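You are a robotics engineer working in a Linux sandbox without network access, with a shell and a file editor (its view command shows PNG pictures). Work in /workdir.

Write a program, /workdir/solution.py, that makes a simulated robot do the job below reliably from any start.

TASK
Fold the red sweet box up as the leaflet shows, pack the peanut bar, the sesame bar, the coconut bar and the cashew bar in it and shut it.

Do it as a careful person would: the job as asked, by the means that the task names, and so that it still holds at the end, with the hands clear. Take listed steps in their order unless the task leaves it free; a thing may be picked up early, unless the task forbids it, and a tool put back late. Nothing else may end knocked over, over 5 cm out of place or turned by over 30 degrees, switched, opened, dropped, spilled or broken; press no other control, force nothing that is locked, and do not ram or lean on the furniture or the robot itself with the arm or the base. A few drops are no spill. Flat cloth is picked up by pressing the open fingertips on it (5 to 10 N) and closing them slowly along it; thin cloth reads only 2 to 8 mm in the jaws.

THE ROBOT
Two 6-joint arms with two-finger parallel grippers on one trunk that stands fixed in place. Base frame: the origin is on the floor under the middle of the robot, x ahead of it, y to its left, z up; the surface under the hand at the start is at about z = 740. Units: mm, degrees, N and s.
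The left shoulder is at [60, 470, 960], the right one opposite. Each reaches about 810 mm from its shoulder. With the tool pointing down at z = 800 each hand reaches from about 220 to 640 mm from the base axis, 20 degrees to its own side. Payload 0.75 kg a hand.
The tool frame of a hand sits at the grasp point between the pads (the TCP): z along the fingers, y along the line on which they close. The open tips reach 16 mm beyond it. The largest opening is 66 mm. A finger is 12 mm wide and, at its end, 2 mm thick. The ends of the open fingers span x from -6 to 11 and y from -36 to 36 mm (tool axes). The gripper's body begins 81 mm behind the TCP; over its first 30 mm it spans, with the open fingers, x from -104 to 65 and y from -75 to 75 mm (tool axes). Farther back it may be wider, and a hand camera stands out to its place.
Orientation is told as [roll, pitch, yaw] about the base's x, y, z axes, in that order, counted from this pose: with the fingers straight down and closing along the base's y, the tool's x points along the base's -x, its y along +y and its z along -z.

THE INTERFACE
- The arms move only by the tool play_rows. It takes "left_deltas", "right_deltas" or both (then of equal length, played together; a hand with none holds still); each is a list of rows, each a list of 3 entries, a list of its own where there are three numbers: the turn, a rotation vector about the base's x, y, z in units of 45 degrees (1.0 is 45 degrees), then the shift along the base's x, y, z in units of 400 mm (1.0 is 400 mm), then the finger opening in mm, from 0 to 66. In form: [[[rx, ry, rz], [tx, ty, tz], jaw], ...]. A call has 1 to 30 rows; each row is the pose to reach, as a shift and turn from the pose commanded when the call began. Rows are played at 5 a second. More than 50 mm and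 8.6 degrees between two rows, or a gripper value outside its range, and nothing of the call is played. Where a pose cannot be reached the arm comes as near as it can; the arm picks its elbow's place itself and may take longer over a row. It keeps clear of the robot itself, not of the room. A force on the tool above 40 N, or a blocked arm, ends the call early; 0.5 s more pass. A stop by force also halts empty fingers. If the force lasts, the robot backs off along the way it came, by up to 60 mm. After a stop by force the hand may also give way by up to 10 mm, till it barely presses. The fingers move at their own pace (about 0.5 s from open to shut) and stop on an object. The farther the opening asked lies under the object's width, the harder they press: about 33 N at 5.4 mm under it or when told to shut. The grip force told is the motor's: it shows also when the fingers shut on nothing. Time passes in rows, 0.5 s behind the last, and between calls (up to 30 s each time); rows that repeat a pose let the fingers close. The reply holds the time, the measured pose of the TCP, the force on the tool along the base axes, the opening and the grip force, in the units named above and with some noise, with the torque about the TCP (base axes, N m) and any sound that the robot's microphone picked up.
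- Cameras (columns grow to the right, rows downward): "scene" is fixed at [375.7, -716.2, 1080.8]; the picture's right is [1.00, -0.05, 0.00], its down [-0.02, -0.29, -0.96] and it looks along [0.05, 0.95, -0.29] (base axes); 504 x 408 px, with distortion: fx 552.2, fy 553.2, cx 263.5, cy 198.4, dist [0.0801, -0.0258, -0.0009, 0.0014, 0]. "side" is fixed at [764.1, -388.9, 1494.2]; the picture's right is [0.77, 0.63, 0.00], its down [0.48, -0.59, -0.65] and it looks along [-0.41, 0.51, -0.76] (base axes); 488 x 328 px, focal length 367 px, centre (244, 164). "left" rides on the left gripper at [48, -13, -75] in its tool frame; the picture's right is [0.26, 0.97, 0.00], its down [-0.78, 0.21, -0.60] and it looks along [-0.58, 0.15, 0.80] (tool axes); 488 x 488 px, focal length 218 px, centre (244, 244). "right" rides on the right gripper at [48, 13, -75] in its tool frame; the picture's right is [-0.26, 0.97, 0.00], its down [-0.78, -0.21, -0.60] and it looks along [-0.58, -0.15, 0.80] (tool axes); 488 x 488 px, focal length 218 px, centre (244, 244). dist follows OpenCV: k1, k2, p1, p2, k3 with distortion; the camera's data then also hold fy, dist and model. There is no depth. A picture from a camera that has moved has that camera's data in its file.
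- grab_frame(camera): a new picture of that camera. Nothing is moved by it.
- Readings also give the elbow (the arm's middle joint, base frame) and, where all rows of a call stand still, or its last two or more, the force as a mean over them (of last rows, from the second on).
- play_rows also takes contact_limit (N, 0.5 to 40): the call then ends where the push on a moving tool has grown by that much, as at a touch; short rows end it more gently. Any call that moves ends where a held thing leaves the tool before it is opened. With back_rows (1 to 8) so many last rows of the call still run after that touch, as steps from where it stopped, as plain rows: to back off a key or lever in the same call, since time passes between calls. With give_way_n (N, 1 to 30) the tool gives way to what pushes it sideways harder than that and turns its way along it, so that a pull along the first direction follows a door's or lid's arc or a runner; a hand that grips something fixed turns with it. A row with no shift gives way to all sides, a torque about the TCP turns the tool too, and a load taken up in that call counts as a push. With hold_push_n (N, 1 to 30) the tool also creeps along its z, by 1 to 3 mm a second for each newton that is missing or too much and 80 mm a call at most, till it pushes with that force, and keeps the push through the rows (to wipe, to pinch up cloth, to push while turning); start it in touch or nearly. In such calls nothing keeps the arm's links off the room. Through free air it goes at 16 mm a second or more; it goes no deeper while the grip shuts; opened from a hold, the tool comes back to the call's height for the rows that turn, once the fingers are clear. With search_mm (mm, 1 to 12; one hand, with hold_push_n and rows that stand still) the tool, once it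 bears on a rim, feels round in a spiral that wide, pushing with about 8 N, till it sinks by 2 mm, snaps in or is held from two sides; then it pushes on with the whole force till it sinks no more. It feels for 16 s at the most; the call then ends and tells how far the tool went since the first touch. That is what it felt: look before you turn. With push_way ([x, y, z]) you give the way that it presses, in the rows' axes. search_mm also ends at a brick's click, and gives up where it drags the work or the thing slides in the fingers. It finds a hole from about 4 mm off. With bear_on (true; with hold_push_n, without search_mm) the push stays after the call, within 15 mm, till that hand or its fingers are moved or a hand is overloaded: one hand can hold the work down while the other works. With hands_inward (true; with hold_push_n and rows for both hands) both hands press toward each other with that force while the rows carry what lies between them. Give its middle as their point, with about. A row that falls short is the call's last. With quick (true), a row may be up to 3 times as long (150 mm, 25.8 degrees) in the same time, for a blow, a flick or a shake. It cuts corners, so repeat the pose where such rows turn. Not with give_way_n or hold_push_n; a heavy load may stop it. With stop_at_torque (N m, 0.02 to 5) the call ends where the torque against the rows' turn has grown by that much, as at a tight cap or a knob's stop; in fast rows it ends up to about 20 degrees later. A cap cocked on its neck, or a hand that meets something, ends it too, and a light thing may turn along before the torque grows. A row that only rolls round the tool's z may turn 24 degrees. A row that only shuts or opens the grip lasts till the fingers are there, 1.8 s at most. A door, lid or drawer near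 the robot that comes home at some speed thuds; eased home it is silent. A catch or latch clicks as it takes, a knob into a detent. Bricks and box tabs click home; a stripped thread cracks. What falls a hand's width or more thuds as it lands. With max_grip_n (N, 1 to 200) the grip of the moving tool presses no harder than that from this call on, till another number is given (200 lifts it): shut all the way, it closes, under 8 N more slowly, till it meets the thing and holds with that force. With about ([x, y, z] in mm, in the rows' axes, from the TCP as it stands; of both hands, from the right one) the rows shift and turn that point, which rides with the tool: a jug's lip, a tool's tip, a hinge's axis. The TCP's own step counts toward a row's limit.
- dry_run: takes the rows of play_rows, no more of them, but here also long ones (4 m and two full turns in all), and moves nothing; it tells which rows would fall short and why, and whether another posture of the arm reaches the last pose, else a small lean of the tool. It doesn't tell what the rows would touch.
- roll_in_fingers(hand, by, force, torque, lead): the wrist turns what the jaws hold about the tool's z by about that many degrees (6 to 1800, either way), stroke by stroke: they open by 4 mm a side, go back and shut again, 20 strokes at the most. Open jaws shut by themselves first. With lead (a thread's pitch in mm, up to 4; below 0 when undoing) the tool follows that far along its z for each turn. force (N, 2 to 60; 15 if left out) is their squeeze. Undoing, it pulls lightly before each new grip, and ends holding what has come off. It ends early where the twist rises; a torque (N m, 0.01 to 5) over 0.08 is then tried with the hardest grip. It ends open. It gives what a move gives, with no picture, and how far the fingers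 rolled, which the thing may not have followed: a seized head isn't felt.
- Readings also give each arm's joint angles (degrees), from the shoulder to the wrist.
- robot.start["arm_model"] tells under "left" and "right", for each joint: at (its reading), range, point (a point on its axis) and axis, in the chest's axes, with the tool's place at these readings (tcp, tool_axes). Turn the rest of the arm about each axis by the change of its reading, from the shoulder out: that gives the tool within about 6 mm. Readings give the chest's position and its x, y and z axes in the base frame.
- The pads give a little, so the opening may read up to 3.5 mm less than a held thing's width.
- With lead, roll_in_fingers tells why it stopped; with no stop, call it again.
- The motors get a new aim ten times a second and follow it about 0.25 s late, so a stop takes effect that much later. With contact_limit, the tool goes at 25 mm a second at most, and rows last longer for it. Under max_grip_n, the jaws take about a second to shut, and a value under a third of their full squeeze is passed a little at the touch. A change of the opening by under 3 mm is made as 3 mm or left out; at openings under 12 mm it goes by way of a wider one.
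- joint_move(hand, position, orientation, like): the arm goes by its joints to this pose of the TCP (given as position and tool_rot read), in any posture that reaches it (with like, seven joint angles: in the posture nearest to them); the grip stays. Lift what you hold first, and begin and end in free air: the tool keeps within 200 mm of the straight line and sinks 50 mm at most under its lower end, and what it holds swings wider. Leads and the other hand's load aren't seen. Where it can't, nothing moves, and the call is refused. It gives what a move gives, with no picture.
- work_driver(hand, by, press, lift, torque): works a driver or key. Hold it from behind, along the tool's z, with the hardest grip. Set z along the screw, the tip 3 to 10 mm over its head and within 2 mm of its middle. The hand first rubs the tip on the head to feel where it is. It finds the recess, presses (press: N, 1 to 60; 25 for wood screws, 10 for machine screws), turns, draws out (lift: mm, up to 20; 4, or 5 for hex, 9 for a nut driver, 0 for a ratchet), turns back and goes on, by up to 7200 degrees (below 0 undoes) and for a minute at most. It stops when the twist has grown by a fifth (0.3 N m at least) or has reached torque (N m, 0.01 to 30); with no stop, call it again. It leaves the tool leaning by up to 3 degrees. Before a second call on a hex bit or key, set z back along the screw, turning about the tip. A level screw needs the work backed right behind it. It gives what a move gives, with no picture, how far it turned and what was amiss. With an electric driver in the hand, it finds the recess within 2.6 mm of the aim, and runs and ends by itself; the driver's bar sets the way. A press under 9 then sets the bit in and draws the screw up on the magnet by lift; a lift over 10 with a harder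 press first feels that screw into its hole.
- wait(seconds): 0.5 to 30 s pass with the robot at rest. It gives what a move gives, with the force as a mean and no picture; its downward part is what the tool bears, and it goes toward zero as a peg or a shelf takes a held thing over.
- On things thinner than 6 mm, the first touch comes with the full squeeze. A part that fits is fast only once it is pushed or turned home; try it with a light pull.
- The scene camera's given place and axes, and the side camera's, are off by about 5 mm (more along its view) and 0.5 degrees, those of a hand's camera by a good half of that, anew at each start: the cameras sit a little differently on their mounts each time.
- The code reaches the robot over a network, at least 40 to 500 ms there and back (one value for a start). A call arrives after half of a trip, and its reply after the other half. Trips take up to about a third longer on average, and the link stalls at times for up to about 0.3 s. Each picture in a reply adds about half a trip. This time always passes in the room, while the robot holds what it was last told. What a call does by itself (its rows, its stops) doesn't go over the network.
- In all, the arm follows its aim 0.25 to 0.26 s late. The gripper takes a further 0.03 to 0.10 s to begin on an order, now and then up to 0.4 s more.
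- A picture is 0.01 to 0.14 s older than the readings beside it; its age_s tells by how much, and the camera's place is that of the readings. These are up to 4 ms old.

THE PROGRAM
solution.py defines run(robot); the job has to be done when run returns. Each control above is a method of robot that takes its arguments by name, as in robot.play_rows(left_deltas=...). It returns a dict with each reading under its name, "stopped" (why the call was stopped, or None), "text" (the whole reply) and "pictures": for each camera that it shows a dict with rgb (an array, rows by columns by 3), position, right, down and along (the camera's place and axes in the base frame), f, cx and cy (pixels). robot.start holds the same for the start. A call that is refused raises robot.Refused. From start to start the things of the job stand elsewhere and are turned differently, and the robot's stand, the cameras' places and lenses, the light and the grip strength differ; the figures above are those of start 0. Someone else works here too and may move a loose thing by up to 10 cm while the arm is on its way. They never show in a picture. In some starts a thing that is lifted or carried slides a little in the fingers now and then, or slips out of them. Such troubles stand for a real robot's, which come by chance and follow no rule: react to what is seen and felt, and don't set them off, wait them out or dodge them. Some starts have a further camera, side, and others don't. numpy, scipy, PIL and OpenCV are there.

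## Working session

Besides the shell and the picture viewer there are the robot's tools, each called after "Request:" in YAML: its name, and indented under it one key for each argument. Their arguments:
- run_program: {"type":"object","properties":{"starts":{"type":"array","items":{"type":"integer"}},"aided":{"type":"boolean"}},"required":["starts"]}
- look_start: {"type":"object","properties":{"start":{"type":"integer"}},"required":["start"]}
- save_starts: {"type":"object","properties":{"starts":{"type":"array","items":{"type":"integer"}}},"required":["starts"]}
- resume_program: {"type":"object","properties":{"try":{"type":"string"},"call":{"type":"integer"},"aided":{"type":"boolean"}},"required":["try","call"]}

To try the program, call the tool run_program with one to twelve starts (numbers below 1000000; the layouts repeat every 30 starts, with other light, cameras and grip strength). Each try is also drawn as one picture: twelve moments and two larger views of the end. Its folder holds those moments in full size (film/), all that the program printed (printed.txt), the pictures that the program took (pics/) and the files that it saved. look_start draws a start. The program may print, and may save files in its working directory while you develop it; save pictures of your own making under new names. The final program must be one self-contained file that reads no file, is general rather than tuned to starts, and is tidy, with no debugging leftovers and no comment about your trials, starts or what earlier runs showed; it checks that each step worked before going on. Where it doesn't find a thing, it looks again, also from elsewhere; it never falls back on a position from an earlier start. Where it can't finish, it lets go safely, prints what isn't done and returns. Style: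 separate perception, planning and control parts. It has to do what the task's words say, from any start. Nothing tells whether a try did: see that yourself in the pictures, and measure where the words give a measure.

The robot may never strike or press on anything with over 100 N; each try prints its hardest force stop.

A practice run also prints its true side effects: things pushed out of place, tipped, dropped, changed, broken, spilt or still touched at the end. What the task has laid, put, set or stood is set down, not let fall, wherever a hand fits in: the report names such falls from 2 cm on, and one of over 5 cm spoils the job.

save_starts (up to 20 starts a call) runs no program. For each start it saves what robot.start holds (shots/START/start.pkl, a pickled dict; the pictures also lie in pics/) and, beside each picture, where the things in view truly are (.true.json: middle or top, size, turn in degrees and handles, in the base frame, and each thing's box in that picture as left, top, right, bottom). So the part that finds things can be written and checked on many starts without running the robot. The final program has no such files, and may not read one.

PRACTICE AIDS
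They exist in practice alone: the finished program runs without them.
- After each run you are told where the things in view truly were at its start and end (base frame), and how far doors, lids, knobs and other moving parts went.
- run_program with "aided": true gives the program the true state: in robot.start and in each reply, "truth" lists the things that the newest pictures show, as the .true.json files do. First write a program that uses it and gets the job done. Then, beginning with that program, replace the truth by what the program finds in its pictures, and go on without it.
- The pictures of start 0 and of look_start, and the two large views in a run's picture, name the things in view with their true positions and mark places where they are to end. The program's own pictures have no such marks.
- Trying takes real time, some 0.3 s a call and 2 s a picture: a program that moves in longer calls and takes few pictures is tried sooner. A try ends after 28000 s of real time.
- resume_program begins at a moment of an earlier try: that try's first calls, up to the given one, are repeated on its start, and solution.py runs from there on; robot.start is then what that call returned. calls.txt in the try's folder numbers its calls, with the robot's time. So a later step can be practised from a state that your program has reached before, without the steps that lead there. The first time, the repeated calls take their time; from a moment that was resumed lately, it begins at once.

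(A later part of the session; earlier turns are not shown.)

Request:
run_program:
  starts: [0,1,4,6,8,9,10,17,21,23,24,27]
  aided: true

```text
start 0: the program ran to its end; ended at 1287 s after 703 calls; force stops 0; side effects: none; picture: runs/047_start0/film.png
truly, at the start (base frame, mm): red sweet box middle [389.0, 110.0, 742.0], turned -70.0 degrees; peanut bar middle [467.0, 295.0, 750.0], turned -4.0 degrees; red sweet box inside top [391.0, 110.0, 743.0], turned -70.0 degrees; sesame bar middle [582.0, 400.0, 748.0], turned -69.0 degrees; coconut bar middle [348.0, -155.0, 748.0], turned 168.0 degrees; cashew bar middle [483.0, -179.0, 748.0], turned -119.0 degrees; red sweet box right front ear middle [352.0, -34.0, 741.0], turned to 0.0 degrees (shut 90.0, open 0.0); red sweet box right side middle [432.0, -5.0, 741.0], turned to 0.0 degrees (shut 90.0, open 0.0); red sweet box wall top middle [289.0, 72.0, 742.0], turned to 0.0 degrees (shut 90.0, open 0.0); red sweet box front wall middle [311.0, 81.0, 742.0], turned to -0.0 degrees (shut 90.0, open 0.0); red sweet box inner wall middle [267.0, 64.0, 742.0], turned to 0.0 degrees (shut 90.0, open 0.0); red sweet box right back ear middle [509.0, 24.0, 741.0], turned to 0.0 degrees (shut 90.0, open 0.0); red sweet box left side middle [347.0, 224.0, 742.0], turned to -0.0 degrees (shut 90.0, open 0.0); red sweet box left back ear middle [424.0, 252.0, 742.0], turned to 0.0 degrees (shut 90.0, open 0.0); red sweet box left front ear middle [267.0, 194.0, 742.0], turned to -0.0 degrees (shut 90.0, open 0.0); red sweet box back wall middle [467.0, 138.0, 742.0], turned to 0.0 degrees (shut 90.0, open 0.0)
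truly, at the end (base frame, mm): red sweet box middle [377.0, -35.0, 742.0], turned -7.0 degrees; peanut bar middle [462.0, 331.0, 748.0], turned 29.0 degrees; red sweet box inside top [377.0, -33.0, 743.0], turned -7.0 degrees; sesame bar middle [582.0, 400.0, 748.0], turned -69.0 degrees; coconut bar middle [254.0, -211.0, 748.0], turned 180.0 degrees; cashew bar middle [501.0, -180.0, 748.0], turned -121.0 degrees; red sweet box lid flap middle [407.0, 198.0, 742.0], turned to 0.0 degrees (shut 90.0, open 0.0); red sweet box lid middle [397.0, 125.0, 742.0], turned to -0.2 degrees (shut 90.0, open 0.0); red sweet box left lid wing middle [287.0, 142.0, 742.0], turned to 0.0 degrees (shut 90.0, open 0.0); red sweet box wall top middle [366.0, -120.0, 777.0], turned to 69.8 degrees (shut 90.0, open 0.0); red sweet box inner wall middle [369.0, -100.0, 787.0], turned to 36.2 degrees (shut 90.0, open 0.0); red sweet box front wall middle [367.0, -110.0, 758.0], turned to 51.8 degrees (shut 90.0, open 0.0); red sweet box left back ear middle [306.0, 38.0, 763.0], turned to 79.4 degrees (shut 90.0, open 0.0); red sweet box back wall middle [388.0, 48.0, 742.0], turned to 0.2 degrees (shut 90.0, open 0.0); red sweet box right front ear middle [445.0, -106.0, 763.0], turned to 85.2 degrees (shut 90.0, open 0.0); red sweet box left front ear middle [292.0, -87.0, 764.0], turned to 83.8 degrees (shut 90.0, open 0.0)
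truly, parts that move: red sweet box right front ear turns from 90 (shut) to 0 (open) degrees: 0 at the start, -37.1 to 136 on the way, 85.2 at the end; red sweet box right side turns from 90 (shut) to 0 (open) degrees: 0 at the start, 0 to 148.6 on the way, 89.3 at the end; red sweet box wall top turns from 90 (shut) to 0 (open) degrees: 0 at the start, 0 to 118.3 on the way, 69.8 at the end; red sweet box front wall turns from 90 (shut) to 0 (open) degrees: -0 at the start, -0 to 90.8 on the way, 51.8 at the end; red sweet box inner wall turns from 90 (shut) to 0 (open) degrees: 0 at the start, 0 to 63.9 on the way, 36.2 at the end; red sweet box right back ear turns from 90 (shut) to 0 (open) degrees: 0 at the start, -37.1 to 135.1 on the way, 78.9 at the end; red sweet box left side turns from 90 (shut) to 0 (open) degrees: -0 at the start, -0 to 144.9 on the way, 85.8 at the end; red sweet box left back ear turns from 90 (shut) to 0 (open) degrees: 0 at the start, -25.1 to 135.8 on the way, 79.4 at the end

start 1: the program ran to its end; ended at 1314 s after 641 calls; force stops 1, the hardest at 40 N; side effects: none; picture: runs/047_start1/film.png
truly, at the start (base frame, mm): red sweet box middle [365.0, 93.0, 741.0], turned -101.0 degrees; peanut bar middle [340.0, 356.0, 748.0], turned 173.0 degrees; red sweet box inside top [367.0, 93.0, 743.0], turned -101.0 degrees; sesame bar middle [462.0, 325.0, 748.0], turned -95.0 degrees; coconut bar middle [343.0, -159.0, 748.0], turned -91.0 degrees; cashew bar middle [431.0, -179.0, 748.0], turned -107.0 degrees; red sweet box left side middle [389.0, 213.0, 741.0], turned to 0.0 degrees (shut 90.0, open 0.0); red sweet box right side middle [342.0, -27.0, 741.0], turned to 0.0 degrees (shut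 90.0, open 0.0); red sweet box left front ear middle [306.0, 229.0, 741.0], turned to -0.0 degrees (shut 90.0, open 0.0); red sweet box right back ear middle [423.0, -42.0, 741.0], turned to 0.0 degrees (shut 90.0, open 0.0); red sweet box right front ear middle [259.0, -10.0, 741.0], turned to -0.0 degrees (shut 90.0, open 0.0); red sweet box left back ear middle [470.0, 197.0, 741.0], turned to 0.0 degrees (shut 90.0, open 0.0); red sweet box front wall middle [284.0, 109.0, 741.0], turned to -0.0 degrees (shut 90.0, open 0.0); red sweet box wall top middle [260.0, 114.0, 741.0], turned to -0.0 degrees (shut 90.0, open 0.0); red sweet box inner wall middle [237.0, 118.0, 741.0], turned to 0.0 degrees (shut 90.0, open 0.0); red sweet box back wall middle [447.0, 77.0, 741.0], turned to -0.0 degrees (shut 90.0, open 0.0)
truly, at the end (base frame, mm): red sweet box middle [371.0, -24.0, 742.0], turned -7.0 degrees; peanut bar middle [340.0, 356.0, 748.0], turned 173.0 degrees; red sweet box inside top [371.0, -22.0, 743.0], turned -7.0 degrees; sesame bar middle [462.0, 325.0, 748.0], turned -95.0 degrees; coconut bar middle [256.0, -213.0, 748.0], turned 180.0 degrees; cashew bar middle [482.0, -206.0, 748.0], turned -121.0 degrees; red sweet box lid flap middle [401.0, 209.0, 742.0], turned to 0.0 degrees (shut 90.0, open 0.0); red sweet box lid middle [391.0, 136.0, 742.0], turned to -0.2 degrees (shut 90.0, open 0.0); red sweet box wall top middle [360.0, -109.0, 777.0], turned to 65.4 degrees (shut 90.0, open 0.0); red sweet box left lid wing middle [281.0, 153.0, 742.0], turned to 0.2 degrees (shut 90.0, open 0.0); red sweet box inner wall middle [362.0, -90.0, 789.0], turned to 35.9 degrees (shut 90.0, open 0.0); red sweet box front wall middle [361.0, -98.0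, 758.0], turned to 52.4 degrees (shut 90.0, open 0.0); red sweet box left back ear middle [300.0, 50.0, 763.0], turned to 78.6 degrees (shut 90.0, open 0.0); red sweet box back wall middle [381.0, 59.0, 742.0], turned to 0.1 degrees (shut 90.0, open 0.0); red sweet box right front ear middle [439.0, -94.0, 763.0], turned to 85.3 degrees (shut 90.0, open 0.0); red sweet box left front ear middle [286.0, -75.0, 763.0], turned to 84.5 degrees (shut 90.0, open 0.0)
truly, parts that move: red sweet box left side turns from 90 (shut) to 0 (open) degrees: 0 at the start, 0 to 146.4 on the way, 86.6 at the end; red sweet box right side turns from 90 (shut) to 0 (open) degrees: 0 at the start, 0 to 148.2 on the way, 87.7 at the end; red sweet box left front ear turns from 90 (shut) to 0 (open) degrees: -0 at the start, -27.9 to 136.5 on the way, 84.5 at the end; red sweet box right back ear turns from 90 (shut) to 0 (open) degrees: 0 at the start, -35.5 to 136.1 on the way, 79.5 at the end; red sweet box right front ear turns from 90 (shut) to 0 (open) degrees: -0 at the start, -35.5 to 135.9 on the way, 85.3 at the end; red sweet box left back ear turns from 90 (shut) to 0 (open) degrees: 0 at the start, -27.9 to 135.5 on the way, 78.6 at the end; red sweet box front wall turns from 90 (shut) to 0 (open) degrees: -0 at the start, -0 to 91.7 on the way, 52.4 at the end; red sweet box wall top turns from 90 (shut) to 0 (open) degrees: -0 at the start, -0 to 111.4 on the way, 65.4 at the end

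start 4: the program ran to its end; ended at 419 s after 276 calls; force stops 0; side effects: none; picture: runs/047_start4/film.png
truly, at the start (base frame, mm): red sweet box middle [355.0, 31.0, 742.0], turned -52.0 degrees; peanut bar middle [275.0, 224.0, 748.0], turned -10.0 degrees; red sweet box inside top [357.0, 32.0, 743.0], turned -52.0 degrees; sesame bar middle [330.0, 362.0, 748.0], turned -143.0 degrees; coconut bar middle [242.0, -190.0, 748.0], turned 16.0 degrees; cashew bar middle [519.0, -247.0, 748.0], turned -169.0 degrees; red sweet box right front ear middle [365.0, -117.0, 742.0], turned to -0.0 degrees (shut 90.0, open 0.0); red sweet box front wall middle [290.0, -21.0, 742.0], turned to -0.0 degrees (shut 90.0, open 0.0); red sweet box wall top middle [271.0, -36.0, 742.0], turned to 0.0 degrees (shut 90.0, open 0.0); red sweet box inner wall middle [253.0, -50.0, 742.0], turned to 0.0 degrees (shut 90.0, open 0.0); red sweet box right side middle [431.0, -65.0, 742.0], turned to -0.0 degrees (shut 90.0, open 0.0); red sweet box left back ear middle [344.0, 178.0, 742.0], turned to 0.0 degrees (shut 90.0, open 0.0); red sweet box left lid wing middle [414.0, 220.0, 742.0], turned to 0.0 degrees (shut 90.0, open 0.0); red sweet box right back ear middle [496.0, -13.0, 742.0], turned to 0.0 degrees (shut 90.0, open 0.0); red sweet box back wall middle [421.0, 83.0, 742.0], turned to -0.0 degrees (shut 90.0, open 0.0); red sweet box left front ear middle [213.0, 74.0, 742.0], turned to -0.0 degrees (shut 90.0, open 0.0)
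truly, at the end (base frame, mm): red sweet box middle [337.0, 25.0, 742.0], turned -78.0 degrees; peanut bar middle [280.0, 255.0, 748.0], turned 60.0 degrees; red sweet box inside top [339.0, 25.0, 743.0], turned -78.0 degrees; sesame bar middle [330.0, 362.0, 748.0], turned -143.0 degrees; coconut bar middle [244.0, -204.0, 748.0], turned -30.0 degrees; cashew bar middle [519.0, -247.0, 748.0], turned -169.0 degrees; red sweet box right front ear middle [279.0, -112.0, 742.0], turned to 0.0 degrees (shut 90.0, open 0.0); red sweet box right side middle [362.0, -95.0, 742.0], turned to 0.1 degrees (shut 90.0, open 0.0); red sweet box left back ear middle [393.0, 161.0, 742.0], turned to 0.1 degrees (shut 90.0, open 0.0); red sweet box left side middle [312.0, 144.0, 742.0], turned to 0.1 degrees (shut 90.0, open 0.0); red sweet box right back ear middle [443.0, -78.0, 742.0], turned to 0.1 degrees (shut 90.0, open 0.0); red sweet box left front ear middle [229.0, 127.0, 742.0], turned to 0.0 degrees (shut 90.0, open 0.0); red sweet box left lid wing middle [475.0, 168.0, 742.0], turned to 0.0 degrees (shut 90.0, open 0.0); red sweet box front wall middle [256.0, 7.0, 742.0], turned to 0.0 degrees (shut 90.0, open 0.0); white dumpling middle [328.0, 464.0, 759.0], turned 52.0 degrees; red sweet box wall top middle [232.0, 3.0, 742.0], turned to 0.0 degrees (shut 90.0, open 0.0)
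truly, parts that move: red sweet box right front ear turns from 90 (shut) to 0 (open) degrees: -0 at the start, -0 to -0 on the way, 0 at the end; red sweet box front wall turns from 90 (shut) to 0 (open) degrees: -0 at the start, -0 to -0 on the way, 0 at the end; red sweet box wall top turns from 90 (shut) to 0 (open) degrees: 0 at the start, 0 to 0 on the way, 0 at the end; red sweet box inner wall turns from 90 (shut) to 0 (open) degrees: 0 at the start, 0 to 0 on the way, -0 at the end; red sweet box right side turns from 90 (shut) to 0 (open) degrees: -0 at the start, -0 to 0.1 on the way, 0.1 at the end; red sweet box left back ear turns from 90 (shut) to 0 (open) degrees: 0 at the start, 0 to 0.1 on the way, 0.1 at the end; red sweet box left lid wing turns from 90 (shut) to 0 (open) degrees: 0 at the start, 0 to 0 on the way, 0 at the end; red sweet box right back ear turns from 90 (shut) to 0 (open) degrees: 0 at the start, 0 to 0.1 on the way, 0.1 at the end

start 6: the program ran to its end; ended at 418 s after 271 calls; force stops 0; side effects: none; picture: runs/047_start6/film.png
truly, at the start (base frame, mm): red sweet box middle [346.0, 89.0, 742.0], turned -118.0 degrees; peanut bar middle [360.0, 399.0, 748.0], turned 79.0 degrees; red sweet box inside top [348.0, 88.0, 743.0], turned -118.0 degrees; sesame bar middle [237.0, 364.0, 748.0], turned 91.0 degrees; coconut bar middle [307.0, -167.0, 748.0], turned 125.0 degrees; cashew bar middle [420.0, -109.0, 751.0], turned 132.0 degrees; red sweet box right back ear middle [363.0, -58.0, 742.0], turned to 0.0 degrees (shut 90.0, open 0.0); red sweet box right side middle [290.0, -20.0, 742.0], turned to -0.0 degrees (shut 90.0, open 0.0); red sweet box left front ear middle [327.0, 236.0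, 741.0], turned to 0.0 degrees (shut 90.0, open 0.0); red sweet box right lid wing middle [440.0, -86.0, 741.0], turned to -0.0 degrees (shut 90.0, open 0.0); red sweet box back wall middle [420.0, 50.0, 742.0], turned to 0.0 degrees (shut 90.0, open 0.0); red sweet box left side middle [403.0, 197.0, 741.0], turned to 0.0 degrees (shut 90.0, open 0.0); red sweet box lid middle [489.0, 14.0, 742.0], turned to 0.0 degrees (shut 90.0, open 0.0); red sweet box right front ear middle [215.0, 20.0, 742.0], turned to -0.0 degrees (shut 90.0, open 0.0); red sweet box front wall middle [272.0, 127.0, 742.0], turned to 0.0 degrees (shut 90.0, open 0.0); red sweet box wall top middle [251.0, 138.0, 742.0], turned to 0.0 degrees (shut 90.0, open 0.0)
truly, at the end (base frame, mm): red sweet box middle [348.0, 47.0, 742.0], turned -97.0 degrees; peanut bar middle [360.0, 399.0, 748.0], turned 79.0 degrees; red sweet box inside top [349.0, 47.0, 743.0], turned -97.0 degrees; sesame bar middle [237.0, 364.0, 748.0], turned 91.0 degrees; coconut bar middle [248.0, -201.0, 748.0], turned 150.0 degrees; cashew bar middle [518.0, -171.0, 748.0], turned 60.0 degrees; red sweet box left side middle [362.0, 168.0, 742.0], turned to 0.1 degrees (shut 90.0, open 0.0); red sweet box right side middle [333.0, -74.0, 742.0], turned to 0.0 degrees (shut 90.0, open 0.0); red sweet box left front ear middle [278.0, 178.0, 742.0], turned to 0.0 degrees (shut 90.0, open 0.0); red sweet box right back ear middle [415.0, -84.0, 742.0], turned to 0.1 degrees (shut 90.0, open 0.0); red sweet box right front ear middle [249.0, -64.0, 742.0], turned to 0.0 degrees (shut 90.0, open 0.0); red sweet box left back ear middle [444.0, 158.0, 742.0], turned to 0.1 degrees (shut 90.0, open 0.0); red sweet box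 right lid wing middle [497.0, -84.0, 742.0], turned to 0.0 degrees (shut 90.0, open 0.0); red sweet box front wall middle [265.0, 57.0, 742.0], turned to 0.0 degrees (shut 90.0, open 0.0); red sweet box wall top middle [241.0, 60.0, 742.0], turned to 0.0 degrees (shut 90.0, open 0.0); red sweet box left lid wing middle [524.0, 139.0, 742.0], turned to 0.0 degrees (shut 90.0, open 0.0)
truly, parts that move: red sweet box right back ear turns from 90 (shut) to 0 (open) degrees: 0 at the start, 0 to 0.1 on the way, 0.1 at the end; red sweet box right side turns from 90 (shut) to 0 (open) degrees: -0 at the start, -0 to -0 on the way, 0 at the end; red sweet box left front ear turns from 90 (shut) to 0 (open) degrees: 0 at the start, 0 to 0 on the way, 0 at the end; red sweet box right lid wing turns from 90 (shut) to 0 (open) degrees: -0 at the start, -0 to -0 on the way, 0 at the end; red sweet box back wall turns from 90 (shut) to 0 (open) degrees: 0 at the start, 0 to 0 on the way, 0 at the end; red sweet box left side turns from 90 (shut) to 0 (open) degrees: 0 at the start, 0 to 0.1 on the way, 0.1 at the end; red sweet box lid turns from 90 (shut) to 0 (open) degrees: 0 at the start, 0 to 0 on the way, -0 at the end; red sweet box right front ear turns from 90 (shut) to 0 (open) degrees: -0 at the start, -0 to -0 on the way, 0 at the end

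start 8: the program ran to its end; ended at 581 s after 297 calls; force stops 0; side effects: none; picture: runs/047_start8/film.png
truly, at the start (base frame, mm): red sweet box middle [413.0, 86.0, 742.0], turned -157.0 degrees; peanut bar middle [277.0, 374.0, 748.0], turned -94.0 degrees; red sweet box inside top [414.0, 85.0, 743.0], turned -157.0 degrees; sesame bar middle [458.0, 350.0, 748.0], turned 40.0 degrees; coconut bar middle [417.0, -222.0, 748.0], turned 44.0 degrees; cashew bar middle [270.0, -119.0, 748.0], turned -73.0 degrees; red sweet box left front ear middle [492.0, 212.0, 742.0], turned to -0.0 degrees (shut 90.0, open 0.0); red sweet box inner wall middle [362.0, 206.0, 742.0], turned to 0.0 degrees (shut 90.0, open 0.0); red sweet box wall top middle [371.0, 185.0, 742.0], turned to 0.0 degrees (shut 90.0, open 0.0); red sweet box right back ear middle [333.0, -37.0, 742.0], turned to 0.0 degrees (shut 90.0, open 0.0); red sweet box front wall middle [380.0, 163.0, 742.0], turned to -0.0 degrees (shut 90.0, open 0.0); red sweet box right lid wing middle [374.0, -108.0, 742.0], turned to 0.0 degrees (shut 90.0, open 0.0); red sweet box right side middle [301.0, 39.0, 742.0], turned to -0.0 degrees (shut 90.0, open 0.0); yellow dumpling middle [436.0, 512.0, 759.0], turned 123.0 degrees; red sweet box back wall middle [446.0, 10.0, 742.0], turned to -0.0 degrees (shut 90.0, open 0.0); yellow dumpling middle [493.0, 513.0, 759.0], turned 42.0 degrees
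truly, at the end (base frame, mm): red sweet box middle [353.0, 48.0, 742.0], turned -105.0 degrees; peanut bar middle [277.0, 374.0, 748.0], turned -94.0 degrees; red sweet box inside top [354.0, 48.0, 743.0], turned -105.0 degrees; sesame bar middle [458.0, 350.0, 748.0], turned 40.0 degrees; coconut bar middle [478.0, -221.0, 748.0], turned 30.0 degrees; cashew bar middle [255.0, -213.0, 748.0], turned 0.0 degrees; red sweet box left front ear middle [302.0, 188.0, 742.0], turned to 0.0 degrees (shut 90.0, open 0.0); red sweet box right side middle [321.0, -70.0, 742.0], turned to 0.1 degrees (shut 90.0, open 0.0); red sweet box left side middle [384.0, 166.0, 742.0], turned to 0.1 degrees (shut 90.0, open 0.0); red sweet box right back ear middle [401.0, -91.0, 742.0], turned to 0.1 degrees (shut 90.0, open 0.0); red sweet box right front ear middle [239.0, -48.0, 742.0], turned to 0.0 degrees (shut 90.0, open 0.0); red sweet box right lid wing middle [482.0, -103.0, 742.0], turned to 0.1 degrees (shut 90.0, open 0.0); red sweet box left back ear middle [464.0, 144.0, 742.0], turned to 0.1 degrees (shut 90.0, open 0.0); red sweet box front wall middle [272.0, 70.0, 742.0], turned to 0.0 degrees (shut 90.0, open 0.0); red sweet box wall top middle [249.0, 76.0, 742.0], turned to -0.0 degrees (shut 90.0, open 0.0); red sweet box inner wall middle [227.0, 82.0, 742.0], turned to -0.0 degrees (shut 90.0, open 0.0)
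truly, parts that move: red sweet box left front ear turns from 90 (shut) to 0 (open) degrees: -0 at the start, -0 to -0 on the way, 0 at the end; red sweet box inner wall turns from 90 (shut) to 0 (open) degrees: 0 at the start, 0 to 0 on the way, -0 at the end; red sweet box wall top turns from 90 (shut) to 0 (open) degrees: 0 at the start, 0 to 0 on the way, -0 at the end; red sweet box right back ear turns from 90 (shut) to 0 (open) degrees: 0 at the start, 0 to 0.1 on the way, 0.1 at the end; red sweet box front wall turns from 90 (shut) to 0 (open) degrees: -0 at the start, -0 to -0 on the way, 0 at the end; red sweet box right lid wing turns from 90 (shut) to 0 (open) degrees: 0 at the start, 0 to 0.1 on the way, 0.1 at the end; red sweet box right side turns from 90 (shut) to 0 (open) degrees: -0 at the start, -0 to 0.1 on the way, 0.1 at the end; red sweet box back wall turns from 90 (shut) to 0 (open) degrees: -0 at the start, -0 to -0 on the way, -0 at the end

start 9: the program ran to its end; ended at 576 s after 294 calls; force stops 0; side effects: none; picture: runs/047_start9/film.png
truly, at the start (base frame, mm): red sweet box middle [366.0, 148.0, 741.0], turned -127.0 degrees; peanut bar middle [487.0, 382.0, 748.0], turned 98.0 degrees; red sweet box inside top [367.0, 147.0, 743.0], turned -127.0 degrees; sesame bar middle [329.0, 418.0, 748.0], turned -82.0 degrees; coconut bar middle [301.0, -80.0, 748.0], turned 129.0 degrees; cashew bar middle [527.0, -116.0, 748.0], turned 160.0 degrees; red sweet box left front ear middle [371.0, 296.0, 741.0], turned to -0.0 degrees (shut 90.0, open 0.0); red sweet box right back ear middle [358.0, 1.0, 741.0], turned to 0.0 degrees (shut 90.0, open 0.0); white dumpling middle [328.0, 564.0, 759.0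], turned 52.0 degrees; red sweet box right side middle [292.0, 50.0, 741.0], turned to 0.0 degrees (shut 90.0, open 0.0); yellow dumpling middle [386.0, 562.0, 759.0], turned 123.0 degrees; red sweet box left side middle [439.0, 245.0, 741.0], turned to 0.0 degrees (shut 90.0, open 0.0); white dumpling middle [270.0, 562.0, 759.0], turned -51.0 degrees; red sweet box inner wall middle [261.0, 226.0, 741.0], turned to 0.0 degrees (shut 90.0, open 0.0); red sweet box wall top middle [280.0, 212.0, 741.0], turned to -0.0 degrees (shut 90.0, open 0.0); yellow dumpling middle [443.0, 563.0, 759.0], turned 42.0 degrees
truly, at the end (base frame, mm): red sweet box middle [347.0, 48.0, 742.0], turned -97.0 degrees; peanut bar middle [487.0, 382.0, 748.0], turned 98.0 degrees; red sweet box inside top [348.0, 47.0, 743.0], turned -97.0 degrees; sesame bar middle [329.0, 418.0, 748.0], turned -82.0 degrees; coconut bar middle [234.0, -204.0, 748.0], turned -180.0 degrees; cashew bar middle [548.0, -142.0, 748.0], turned -150.0 degrees; red sweet box left side middle [362.0, 169.0, 742.0], turned to 0.1 degrees (shut 90.0, open 0.0); red sweet box left front ear middle [277.0, 179.0, 742.0], turned to 0.0 degrees (shut 90.0, open 0.0); red sweet box right side middle [332.0, -74.0, 742.0], turned to 0.1 degrees (shut 90.0, open 0.0); red sweet box right back ear middle [414.0, -83.0, 742.0], turned to 0.1 degrees (shut 90.0, open 0.0); red sweet box right front ear middle [248.0, -63.0, 742.0], turned to 0.0 degrees (shut 90.0, open 0.0); red sweet box left back ear middle [444.0, 159.0, 742.0], turned to 0.1 degrees (shut 90.0, open 0.0); red sweet box right lid wing middle [496.0, -84.0, 742.0], turned to 0.1 degrees (shut 90.0, open 0.0); red sweet box front wall middle [264.0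, 58.0, 742.0], turned to 0.0 degrees (shut 90.0, open 0.0); red sweet box wall top middle [240.0, 61.0, 742.0], turned to 0.0 degrees (shut 90.0, open 0.0); red sweet box left lid wing middle [523.0, 139.0, 742.0], turned to 0.0 degrees (shut 90.0, open 0.0)
truly, parts that move: red sweet box left front ear turns from 90 (shut) to 0 (open) degrees: -0 at the start, -0 to -0 on the way, 0 at the end; red sweet box right back ear turns from 90 (shut) to 0 (open) degrees: 0 at the start, 0 to 0.1 on the way, 0.1 at the end; red sweet box right side turns from 90 (shut) to 0 (open) degrees: 0 at the start, 0 to 0.1 on the way, 0.1 at the end; red sweet box left side turns from 90 (shut) to 0 (open) degrees: 0 at the start, 0 to 0.1 on the way, 0.1 at the end; red sweet box inner wall turns from 90 (shut) to 0 (open) degrees: 0 at the start, 0 to 0 on the way, 0 at the end; red sweet box wall top turns from 90 (shut) to 0 (open) degrees: -0 at the start, -0 to -0 on the way, 0 at the end; red sweet box right lid wing turns from 90 (shut) to 0 (open) degrees: 0 at the start, 0 to 0.1 on the way, 0.1 at the end; red sweet box right front ear turns from 90 (shut) to 0 (open) degrees: -0 at the start, -0 to -0 on the way, 0 at the end

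start 10: the program ran to its end; ended at 464 s after 286 calls; force stops 0; side effects: none; picture: runs/047_start10/film.png
truly, at the start (base frame, mm): red sweet box middle [439.0, -52.0, 742.0], turned 24.0 degrees; peanut bar middle [255.0, 286.0, 748.0], turned -76.0 degrees; red sweet box inside top [438.0, -51.0, 743.0], turned 24.0 degrees; sesame bar middle [358.0, 290.0, 748.0], turned -111.0 degrees; coconut bar middle [302.0, -238.0, 748.0], turned -32.0 degrees; cashew bar middle [592.0, -231.0, 748.0], turned -11.0 degrees; red sweet box left front ear middle [362.0, -179.0, 742.0], turned to -0.0 degrees (shut 90.0, open 0.0); red sweet box left side middle [327.0, -102.0, 742.0], turned to -0.0 degrees (shut 90.0, open 0.0); red sweet box wall top middle [483.0, -150.0, 742.0], turned to 0.0 degrees (shut 90.0, open 0.0); red sweet box front wall middle [473.0, -128.0, 742.0], turned to -0.0 degrees (shut 90.0, open 0.0); red sweet box inner wall middle [492.0, -171.0, 742.0], turned to 0.0 degrees (shut 90.0, open 0.0); red sweet box lid flap middle [343.0, 162.0, 742.0], turned to -0.0 degrees (shut 90.0, open 0.0); red sweet box lid middle [373.0, 95.0, 742.0], turned to 0.0 degrees (shut 90.0, open 0.0); red sweet box left back ear middle [294.0, -26.0, 742.0], turned to 0.0 degrees (shut 90.0, open 0.0); red sweet box left lid wing middle [270.0, 52.0, 742.0], turned to 0.0 degrees (shut 90.0, open 0.0); red sweet box back wall middle [405.0, 24.0, 742.0], turned to -0.0 degrees (shut 90.0, open 0.0)
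truly, at the end (base frame, mm): red sweet box middle [376.0, -64.0, 742.0], turned -31.0 degrees; peanut bar middle [255.0, 286.0, 748.0], turned -76.0 degrees; red sweet box inside top [377.0, -62.0, 743.0], turned -31.0 degrees; sesame bar middle [359.0, 289.0, 748.0], turned -179.0 degrees; coconut bar middle [280.0, -265.0, 748.0], turned -29.0 degrees; cashew bar middle [592.0, -231.0, 748.0], turned -11.0 degrees; red sweet box left lid wing middle [364.0, 135.0, 742.0], turned to 0.1 degrees (shut 90.0, open 0.0); red sweet box inner wall middle [309.0, -176.0, 742.0], turned to -0.0 degrees (shut 90.0, open 0.0); red sweet box left back ear middle [314.0, 70.0, 742.0], turned to 0.0 degrees (shut 90.0, open 0.0); red sweet box wall top middle [321.0, -156.0, 742.0], turned to -0.0 degrees (shut 90.0, open 0.0); red sweet box right front ear middle [437.0, -199.0, 742.0], turned to 0.0 degrees (shut 90.0, open 0.0); red sweet box front wall middle [333.0, -135.0, 742.0], turned to 0.0 degrees (shut 90.0, open 0.0); red sweet box lid middle [459.0, 75.0, 742.0], turned to 0.0 degrees (shut 90.0, open 0.0); red sweet box lid flap middle [496.0, 138.0, 741.0], turned to -0.0 degrees (shut 90.0, open 0.0); red sweet box left side middle [271.0, -1.0, 742.0], turned to 0.0 degrees (shut 90.0, open 0.0); red sweet box back wall middle [419.0, 8.0, 742.0], turned to -0.0 degrees (shut 90.0, open 0.0)
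truly, parts that move: red sweet box left front ear turns from 90 (shut) to 0 (open) degrees: -0 at the start, -0 to -0 on the way, 0 at the end; red sweet box left side turns from 90 (shut) to 0 (open) degrees: -0 at the start, -0 to -0 on the way, 0 at the end; red sweet box wall top turns from 90 (shut) to 0 (open) degrees: 0 at the start, 0 to 0 on the way, -0 at the end; red sweet box front wall turns from 90 (shut) to 0 (open) degrees: -0 at the start, -0 to -0 on the way, 0 at the end; red sweet box inner wall turns from 90 (shut) to 0 (open) degrees: 0 at the start, 0 to 0 on the way, -0 at the end; red sweet box lid flap turns from 90 (shut) to 0 (open) degrees: -0 at the start, -0 to -0 on the way, -0 at the end; red sweet box lid turns from 90 (shut) to 0 (open) degrees: 0 at the start, 0 to 0.1 on the way, 0 at the end; red sweet box left back ear turns from 90 (shut) to 0 (open) degrees: 0 at the start, 0 to 0 on the way, 0 at the end

start 17: the program ran to its end; ended at 439 s after 287 calls; force stops 0; side effects: none; picture: runs/047_start17/film.png
truly, at the start (base frame, mm): red sweet box middle [400.0, -85.0, 742.0], turned -66.0 degrees; peanut bar middle [541.0, 119.0, 751.0], turned -174.0 degrees; red sweet box inside top [401.0, -84.0, 743.0], turned -66.0 degrees; sesame bar middle [338.0, 170.0, 748.0], turned -6.0 degrees; coconut bar middle [338.0, -301.0, 748.0], turned 26.0 degrees; cashew bar middle [452.0, -342.0, 748.0], turned -92.0 degrees; red sweet box right front ear middle [373.0, -231.0, 741.0], turned to 0.0 degrees (shut 90.0, open 0.0); red sweet box right side middle [450.0, -196.0, 742.0], turned to 0.0 degrees (shut 90.0, open 0.0); red sweet box front wall middle [324.0, -119.0, 741.0], turned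 to 0.0 degrees (shut 90.0, open 0.0); red sweet box wall top middle [302.0, -129.0, 741.0], turned to 0.0 degrees (shut 90.0, open 0.0); red sweet box inner wall middle [281.0, -139.0, 741.0], turned to 0.0 degrees (shut 90.0, open 0.0); red sweet box left side middle [349.0, 26.0, 742.0], turned to -0.0 degrees (shut 90.0, open 0.0); red sweet box right back ear middle [525.0, -162.0, 742.0], turned to 0.0 degrees (shut 90.0, open 0.0); red sweet box left back ear middle [425.0, 60.0, 742.0], turned to 0.0 degrees (shut 90.0, open 0.0); red sweet box left front ear middle [272.0, -9.0, 742.0], turned to 0.0 degrees (shut 90.0, open 0.0); red sweet box back wall middle [476.0, -50.0, 742.0], turned to 0.0 degrees (shut 90.0, open 0.0)
truly, at the end (base frame, mm): red sweet box middle [342.0, -46.0, 742.0], turned -84.0 degrees; peanut bar middle [534.0, 158.0, 748.0], turned 150.0 degrees; red sweet box inside top [344.0, -46.0, 743.0], turned -84.0 degrees; sesame bar middle [280.0, 235.0, 748.0], turned -89.0 degrees; coconut bar middle [324.0, -319.0, 748.0], turned -30.0 degrees; cashew bar middle [452.0, -342.0, 748.0], turned -92.0 degrees; red sweet box right side middle [355.0, -167.0, 742.0], turned to 0.0 degrees (shut 90.0, open 0.0); red sweet box left side middle [329.0, 76.0, 742.0], turned to 0.0 degrees (shut 90.0, open 0.0); red sweet box right front ear middle [270.0, -176.0, 742.0], turned to 0.0 degrees (shut 90.0, open 0.0); red sweet box left back ear middle [412.0, 84.0, 742.0], turned to 0.0 degrees (shut 90.0, open 0.0); red sweet box left front ear middle [245.0, 67.0, 742.0], turned to 0.0 degrees (shut 90.0, open 0.0); red sweet box right back ear middle [437.0, -159.0, 742.0], turned to 0.1 degrees (shut 90.0, open 0.0); white dumpling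 middle [370.0, 362.0, 759.0], turned -51.0 degrees; red sweet box left lid wing middle [493.0, 83.0, 742.0], turned to 0.0 degrees (shut 90.0, open 0.0); white dumpling middle [428.0, 364.0, 759.0], turned 52.0 degrees; red sweet box front wall middle [259.0, -55.0, 742.0], turned to 0.0 degrees (shut 90.0, open 0.0)
truly, parts that move: red sweet box right front ear turns from 90 (shut) to 0 (open) degrees: 0 at the start, 0 to 0 on the way, 0 at the end; red sweet box right side turns from 90 (shut) to 0 (open) degrees: 0 at the start, 0 to 0 on the way, 0 at the end; red sweet box front wall turns from 90 (shut) to 0 (open) degrees: 0 at the start, 0 to 0 on the way, 0 at the end; red sweet box wall top turns from 90 (shut) to 0 (open) degrees: 0 at the start, 0 to 0 on the way, -0 at the end; red sweet box inner wall turns from 90 (shut) to 0 (open) degrees: 0 at the start, 0 to 0 on the way, -0 at the end; red sweet box left side turns from 90 (shut) to 0 (open) degrees: -0 at the start, -0 to -0 on the way, 0 at the end; red sweet box right back ear turns from 90 (shut) to 0 (open) degrees: 0 at the start, 0 to 0.1 on the way, 0.1 at the end; red sweet box left back ear turns from 90 (shut) to 0 (open) degrees: 0 at the start, 0 to 0 on the way, 0 at the end

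start 21: the program ran to its end; ended at 1319 s after 678 calls; force stops 5, the hardest at 48 N; side effects: none; picture: runs/047_start21/film.png
truly, at the start (base frame, mm): red sweet box middle [370.0, 122.0, 741.0], turned -96.0 degrees; peanut bar middle [362.0, 367.0, 748.0], turned 115.0 degrees; red sweet box inside top [371.0, 122.0, 743.0], turned -96.0 degrees; sesame bar middle [544.0, 317.0, 748.0], turned 98.0 degrees; coconut bar middle [533.0, -137.0, 748.0], turned -133.0 degrees; cashew bar middle [328.0, -146.0, 748.0], turned 170.0 degrees; yellow dumpling middle [436.0, 512.0, 759.0], turned 123.0 degrees; yellow dumpling middle [493.0, 513.0, 759.0], turned 42.0 degrees; red sweet box right side middle [358.0, 1.0, 741.0], turned to 0.0 degrees (shut 90.0, open 0.0); white dumpling middle [378.0, 514.0, 759.0], turned 52.0 degrees; red sweet box right front ear middle [273.0, 9.0, 741.0], turned to -0.0 degrees (shut 90.0, open 0.0); red sweet box right back ear middle [440.0, -7.0, 741.0], turned to 0.0 degrees (shut 90.0, open 0.0); white dumpling middle [320.0, 512.0, 759.0], turned -51.0 degrees; yellow dumpling middle [436.0, 571.0, 759.0], turned -157.0 degrees; yellow dumpling middle [494.0, 570.0, 759.0], turned -42.0 degrees; red sweet box left back ear middle [464.0, 236.0, 741.0], turned to 0.0 degrees (shut 90.0, open 0.0)
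truly, at the end (base frame, mm): red sweet box middle [376.0, -13.0, 742.0], turned -6.0 degrees; peanut bar middle [362.0, 367.0, 748.0], turned 115.0 degrees; red sweet box inside top [377.0, -11.0, 743.0], turned -6.0 degrees; sesame bar middle [544.0, 317.0, 748.0], turned 98.0 degrees; coconut bar middle [533.0, -137.0, 748.0], turned -133.0 degrees; cashew bar middle [253.0, -210.0, 748.0], turned 150.0 degrees; red sweet box lid flap middle [403.0, 221.0, 742.0], turned to 0.3 degrees (shut 90.0, open 0.0); red sweet box lid middle [394.0, 148.0, 742.0], turned to 0.0 degrees (shut 90.0, open 0.0); red sweet box wall top middle [366.0, -111.0, 766.0], turned to 44.2 degrees (shut 90.0, open 0.0); red sweet box inner wall middle [367.0, -95.0, 780.0], turned to 72.6 degrees (shut 90.0, open 0.0); red sweet box left lid wing middle [283.0, 163.0, 742.0], turned to 0.2 degrees (shut 90.0, open 0.0); red sweet box front wall middle [368.0, -93.0, 752.0], turned to 31.0 degrees (shut 90.0, open 0.0); red sweet box left back ear middle [305.0, 60.0, 763.0], turned to 78.5 degrees (shut 90.0, open 0.0); red sweet box back wall middle [386.0, 70.0, 742.0], turned to -0.3 degrees (shut 90.0, open 0.0); red sweet box right front ear middle [446.0, -85.0, 763.0], turned to 79.9 degrees (shut 90.0, open 0.0); red sweet box right lid wing middle [506.0, 138.0, 742.0], turned to 0.4 degrees (shut 90.0, open 0.0)
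truly, parts that move: red sweet box right side turns from 90 (shut) to 0 (open) degrees: 0 at the start, 0 to 146.6 on the way, 86.8 at the end; red sweet box right front ear turns from 90 (shut) to 0 (open) degrees: -0 at the start, -28.1 to 135.7 on the way, 79.9 at the end; red sweet box right back ear turns from 90 (shut) to 0 (open) degrees: 0 at the start, -28.1 to 135.9 on the way, 78.6 at the end; red sweet box left back ear turns from 90 (shut) to 0 (open) degrees: 0 at the start, -37.1 to 135.9 on the way, 78.5 at the end; red sweet box left front ear turns from 90 (shut) to 0 (open) degrees: -0 at the start, -37.1 to 135.8 on the way, 80.9 at the end; red sweet box left side turns from 90 (shut) to 0 (open) degrees: 0 at the start, 0 to 148.6 on the way, 87.7 at the end; red sweet box right lid wing turns from 90 (shut) to 0 (open) degrees: 0 at the start, 0 to 0.4 on the way, 0.4 at the end; red sweet box back wall turns from 90 (shut) to 0 (open) degrees: -0 at the start, -0.9 to 9.2 on the way, -0.3 at the end

start 23: the program ran to its end; ended at 537 s after 294 calls; force stops 0; side effects: none; picture: runs/047_start23/film.png
truly, at the start (base frame, mm): red sweet box middle [305.0, 6.0, 741.0], turned -121.0 degrees; peanut bar middle [573.0, 299.0, 748.0], turned 36.0 degrees; red sweet box inside top [306.0, 5.0, 743.0], turned -121.0 degrees; sesame bar middle [274.0, 286.0, 748.0], turned 118.0 degrees; coconut bar middle [321.0, -261.0, 748.0], turned -129.0 degrees; cashew bar middle [513.0, -170.0, 751.0], turned -12.0 degrees; red sweet box right back ear middle [312.0, -141.0, 741.0], turned to 0.0 degrees (shut 90.0, open 0.0); red sweet box back wall middle [376.0, -37.0, 741.0], turned to 0.0 degrees (shut 90.0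, open 0.0); red sweet box right lid wing middle [387.0, -175.0, 742.0], turned to 0.0 degrees (shut 90.0, open 0.0); red sweet box lid middle [443.0, -78.0, 742.0], turned to 0.0 degrees (shut 90.0, open 0.0); red sweet box right side middle [241.0, -98.0, 741.0], turned to 0.0 degrees (shut 90.0, open 0.0); red sweet box left front ear middle [296.0, 155.0, 741.0], turned to -0.0 degrees (shut 90.0, open 0.0); red sweet box left side middle [368.0, 111.0, 741.0], turned to -0.0 degrees (shut 90.0, open 0.0); red sweet box lid flap middle [506.0, -116.0, 741.0], turned to -0.0 degrees (shut 90.0, open 0.0); red sweet box front wall middle [234.0, 50.0, 741.0], turned to -0.0 degrees (shut 90.0, open 0.0); red sweet box right front ear middle [169.0, -54.0, 741.0], turned to 0.0 degrees (shut 90.0, open 0.0)
truly, at the end (base frame, mm): red sweet box middle [345.0, 16.0, 742.0], turned -100.0 degrees; peanut bar middle [573.0, 299.0, 748.0], turned 36.0 degrees; red sweet box inside top [347.0, 16.0, 743.0], turned -100.0 degrees; sesame bar middle [274.0, 286.0, 748.0], turned 118.0 degrees; coconut bar middle [319.0, -267.0, 748.0], turned 151.0 degrees; cashew bar middle [544.0, -197.0, 748.0], turned 30.0 degrees; red sweet box left front ear middle [282.0, 150.0, 742.0], turned to 0.0 degrees (shut 90.0, open 0.0); red sweet box left side middle [366.0, 136.0, 742.0], turned to 0.1 degrees (shut 90.0, open 0.0); red sweet box right side middle [325.0, -105.0, 742.0], turned to 0.1 degrees (shut 90.0, open 0.0); red sweet box right back ear middle [406.0, -118.0, 742.0], turned to 0.0 degrees (shut 90.0, open 0.0); red sweet box right front ear middle [241.0, -90.0, 742.0], turned to 0.0 degrees (shut 90.0, open 0.0); red sweet box left back ear middle [447.0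, 122.0, 742.0], turned to 0.1 degrees (shut 90.0, open 0.0); red sweet box right lid wing middle [488.0, -122.0, 742.0], turned to 0.0 degrees (shut 90.0, open 0.0); red sweet box front wall middle [263.0, 30.0, 742.0], turned to 0.0 degrees (shut 90.0, open 0.0); red sweet box wall top middle [240.0, 34.0, 742.0], turned to -0.0 degrees (shut 90.0, open 0.0); red sweet box inner wall middle [217.0, 38.0, 742.0], turned to -0.0 degrees (shut 90.0, open 0.0)
truly, parts that move: red sweet box right back ear turns from 90 (shut) to 0 (open) degrees: 0 at the start, 0 to 0 on the way, 0 at the end; red sweet box back wall turns from 90 (shut) to 0 (open) degrees: 0 at the start, 0 to 0 on the way, -0 at the end; red sweet box right lid wing turns from 90 (shut) to 0 (open) degrees: 0 at the start, 0 to 0 on the way, 0 at the end; red sweet box lid turns from 90 (shut) to 0 (open) degrees: 0 at the start, 0 to 0 on the way, 0 at the end; red sweet box right side turns from 90 (shut) to 0 (open) degrees: 0 at the start, 0 to 0.1 on the way, 0.1 at the end; red sweet box left front ear turns from 90 (shut) to 0 (open) degrees: -0 at the start, -0 to -0 on the way, 0 at the end; red sweet box left side turns from 90 (shut) to 0 (open) degrees: -0 at the start, -0 to 0.1 on the way, 0.1 at the end; red sweet box lid flap turns from 90 (shut) to 0 (open) degrees: -0 at the start, -0 to -0 on the way, -0 at the end

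start 24: the program ran to its end; ended at 541 s after 285 calls; force stops 0; side effects: bar cashew on the floor; bar cashew was dropped, not set down; picture: runs/047_start24/film.png
truly, at the start (base frame, mm): red sweet box middle [308.0, 132.0, 742.0], turned -124.0 degrees; peanut bar middle [291.0, 320.0, 750.0], turned 14.0 degrees; red sweet box inside top [309.0, 131.0, 743.0], turned -124.0 degrees; sesame bar middle [498.0, 399.0, 748.0], turned -92.0 degrees; coconut bar middle [528.0, -86.0, 748.0], turned -143.0 degrees; cashew bar middle [359.0, -91.0, 750.0], turned -90.0 degrees; red sweet box right back ear middle [308.0, -15.0, 742.0], turned to 0.0 degrees (shut 90.0, open 0.0); red sweet box right side middle [240.0, 31.0, 742.0], turned to -0.0 degrees (shut 90.0, open 0.0); red sweet box right lid wing middle [381.0, -52.0, 741.0], turned to -0.0 degrees (shut 90.0, open 0.0); red sweet box back wall middle [377.0, 86.0, 742.0], turned to 0.0 degrees (shut 90.0, open 0.0); red sweet box left side middle [376.0, 234.0, 741.0], turned to -0.0 degrees (shut 90.0, open 0.0); red sweet box left front ear middle [305.0, 281.0, 741.0], turned to -0.0 degrees (shut 90.0, open 0.0); red sweet box right front ear middle [169.0, 78.0, 742.0], turned to -0.0 degrees (shut 90.0, open 0.0); red sweet box lid middle [442.0, 42.0, 742.0], turned to -0.0 degrees (shut 90.0, open 0.0); red sweet box left back ear middle [444.0, 187.0, 742.0], turned to 0.0 degrees (shut 90.0, open 0.0); red sweet box front wall middle [239.0, 179.0, 742.0], turned to 0.0 degrees (shut 90.0, open 0.0)
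truly, at the end (base frame, mm): 
truly, parts that move: red sweet box right back ear turns from 90 (shut) to 0 (open) degrees: 0 at the start, 0 to 0 on the way, -0 at the end; red sweet box right side turns from 90 (shut) to 0 (open) degrees: -0 at the start, -0 to -0 on the way, -0 at the end; red sweet box right lid wing turns from 90 (shut) to 0 (open) degrees: -0 at the start, -0 to -0 on the way, -0 at the end; red sweet box back wall turns from 90 (shut) to 0 (open) degrees: 0 at the start, 0 to 0 on the way, -0 at the end; red sweet box left side turns from 90 (shut) to 0 (open) degrees: -0 at the start, -0 to -0 on the way, -0 at the end; red sweet box left front ear turns from 90 (shut) to 0 (open) degrees: -0 at the start, -0 to -0 on the way, 0 at the end; red sweet box right front ear turns from 90 (shut) to 0 (open) degrees: -0 at the start, -0 to -0 on the way, -0 at the end; red sweet box lid turns from 90 (shut) to 0 (open) degrees: -0 at the start, -0 to -0 on the way, 0 at the end

start 27: the program ran to its end; ended at 1183 s after 516 calls; force stops 0; side effects: sweet box roll is still touched; picture: runs/047_start27/film.png
truly, at the start (base frame, mm): red sweet box middle [351.0, -10.0, 741.0], turned -83.0 degrees; peanut bar middle [474.0, 266.0, 748.0], turned 141.0 degrees; red sweet box inside top [352.0, -10.0, 743.0], turned -83.0 degrees; sesame bar middle [295.0, 314.0, 748.0], turned 171.0 degrees; coconut bar middle [263.0, -213.0, 748.0], turned -154.0 degrees; cashew bar middle [411.0, -240.0, 748.0], turned -114.0 degrees; red sweet box right side middle [365.0, -132.0, 741.0], turned to 0.0 degrees (shut 90.0, open 0.0); red sweet box right front ear middle [280.0, -141.0, 741.0], turned to -0.0 degrees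 (shut 90.0, open 0.0); red sweet box left side middle [336.0, 111.0, 741.0], turned to 0.0 degrees (shut 90.0, open 0.0); red sweet box left front ear middle [252.0, 101.0, 741.0], turned to -0.0 degrees (shut 90.0, open 0.0); red sweet box right back ear middle [447.0, -122.0, 741.0], turned to 0.0 degrees (shut 90.0, open 0.0); red sweet box front wall middle [268.0, -20.0, 741.0], turned to -0.0 degrees (shut 90.0, open 0.0); red sweet box wall top middle [244.0, -23.0, 741.0], turned to -0.0 degrees (shut 90.0, open 0.0); red sweet box left back ear middle [418.0, 120.0, 741.0], turned to 0.0 degrees (shut 90.0, open 0.0); red sweet box inner wall middle [221.0, -25.0, 741.0], turned to 0.0 degrees (shut 90.0, open 0.0); red sweet box back wall middle [433.0, -1.0, 741.0], turned to -0.0 degrees (shut 90.0, open 0.0)
truly, at the end (base frame, mm): red sweet box middle [374.0, 31.0, 741.0], turned -169.0 degrees; peanut bar middle [474.0, 266.0, 748.0], turned 141.0 degrees; red sweet box inside top [374.0, 29.0, 743.0], turned -169.0 degrees; sesame bar middle [295.0, 314.0, 748.0], turned 171.0 degrees; coconut bar middle [280.0, -257.0, 748.0], turned 121.0 degrees; cashew bar middle [468.0, -278.0, 748.0], turned -179.0 degrees; red sweet box right front ear middle [288.0, 75.0, 762.0], turned to 89.5 degrees (shut 90.0, open 0.0); red sweet box wall top middle [363.0, 90.0, 782.0], turned to 96.7 degrees (shut 90.0, open 0.0); red sweet box right side middle [274.0, 12.0, 762.0], turned to 90.1 degrees (shut 90.0, open 0.0); red sweet box inner wall middle [366.0, 73.0, 767.0], turned to 41.0 degrees (shut 90.0, open 0.0); red sweet box front wall middle [362.0, 93.0, 762.0], turned to 88.5 degrees (shut 90.0, open 0.0); red sweet box left front ear middle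 [437.0, 104.0, 762.0], turned to 89.5 degrees (shut 90.0, open 0.0); red sweet box right back ear middle [309.0, -46.0, 762.0], turned to 79.4 degrees (shut 90.0, open 0.0); red sweet box left side middle [474.0, 50.0, 762.0], turned to 90.1 degrees (shut 90.0, open 0.0); red sweet box left back ear middle [463.0, -17.0, 762.0], turned to 78.6 degrees (shut 90.0, open 0.0); red sweet box back wall middle [390.0, -51.0, 742.0], turned to -0.0 degrees (shut 90.0, open 0.0)
truly, parts that move: red sweet box right side turns from 90 (shut) to 0 (open) degrees: 0 at the start, 0 to 147.2 on the way, 90.1 at the end; red sweet box right front ear turns from 90 (shut) to 0 (open) degrees: -0 at the start, -31.1 to 135.5 on the way, 89.5 at the end; red sweet box left side turns from 90 (shut) to 0 (open) degrees: 0 at the start, 0 to 148.7 on the way, 90.1 at the end; red sweet box left front ear turns from 90 (shut) to 0 (open) degrees: -0 at the start, -37.6 to 135.7 on the way, 89.5 at the end; red sweet box right back ear turns from 90 (shut) to 0 (open) degrees: 0 at the start, -31.1 to 136.4 on the way, 79.4 at the end; red sweet box front wall turns from 90 (shut) to 0 (open) degrees: -0 at the start, -0 to 91.6 on the way, 88.5 at the end; red sweet box wall top turns from 90 (shut) to 0 (open) degrees: -0 at the start, -0 to 117.7 on the way, 96.7 at the end; red sweet box left back ear turns from 90 (shut) to 0 (open) degrees: 0 at the start, -37.5 to 135.1 on the way, 78.6 at the end
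```

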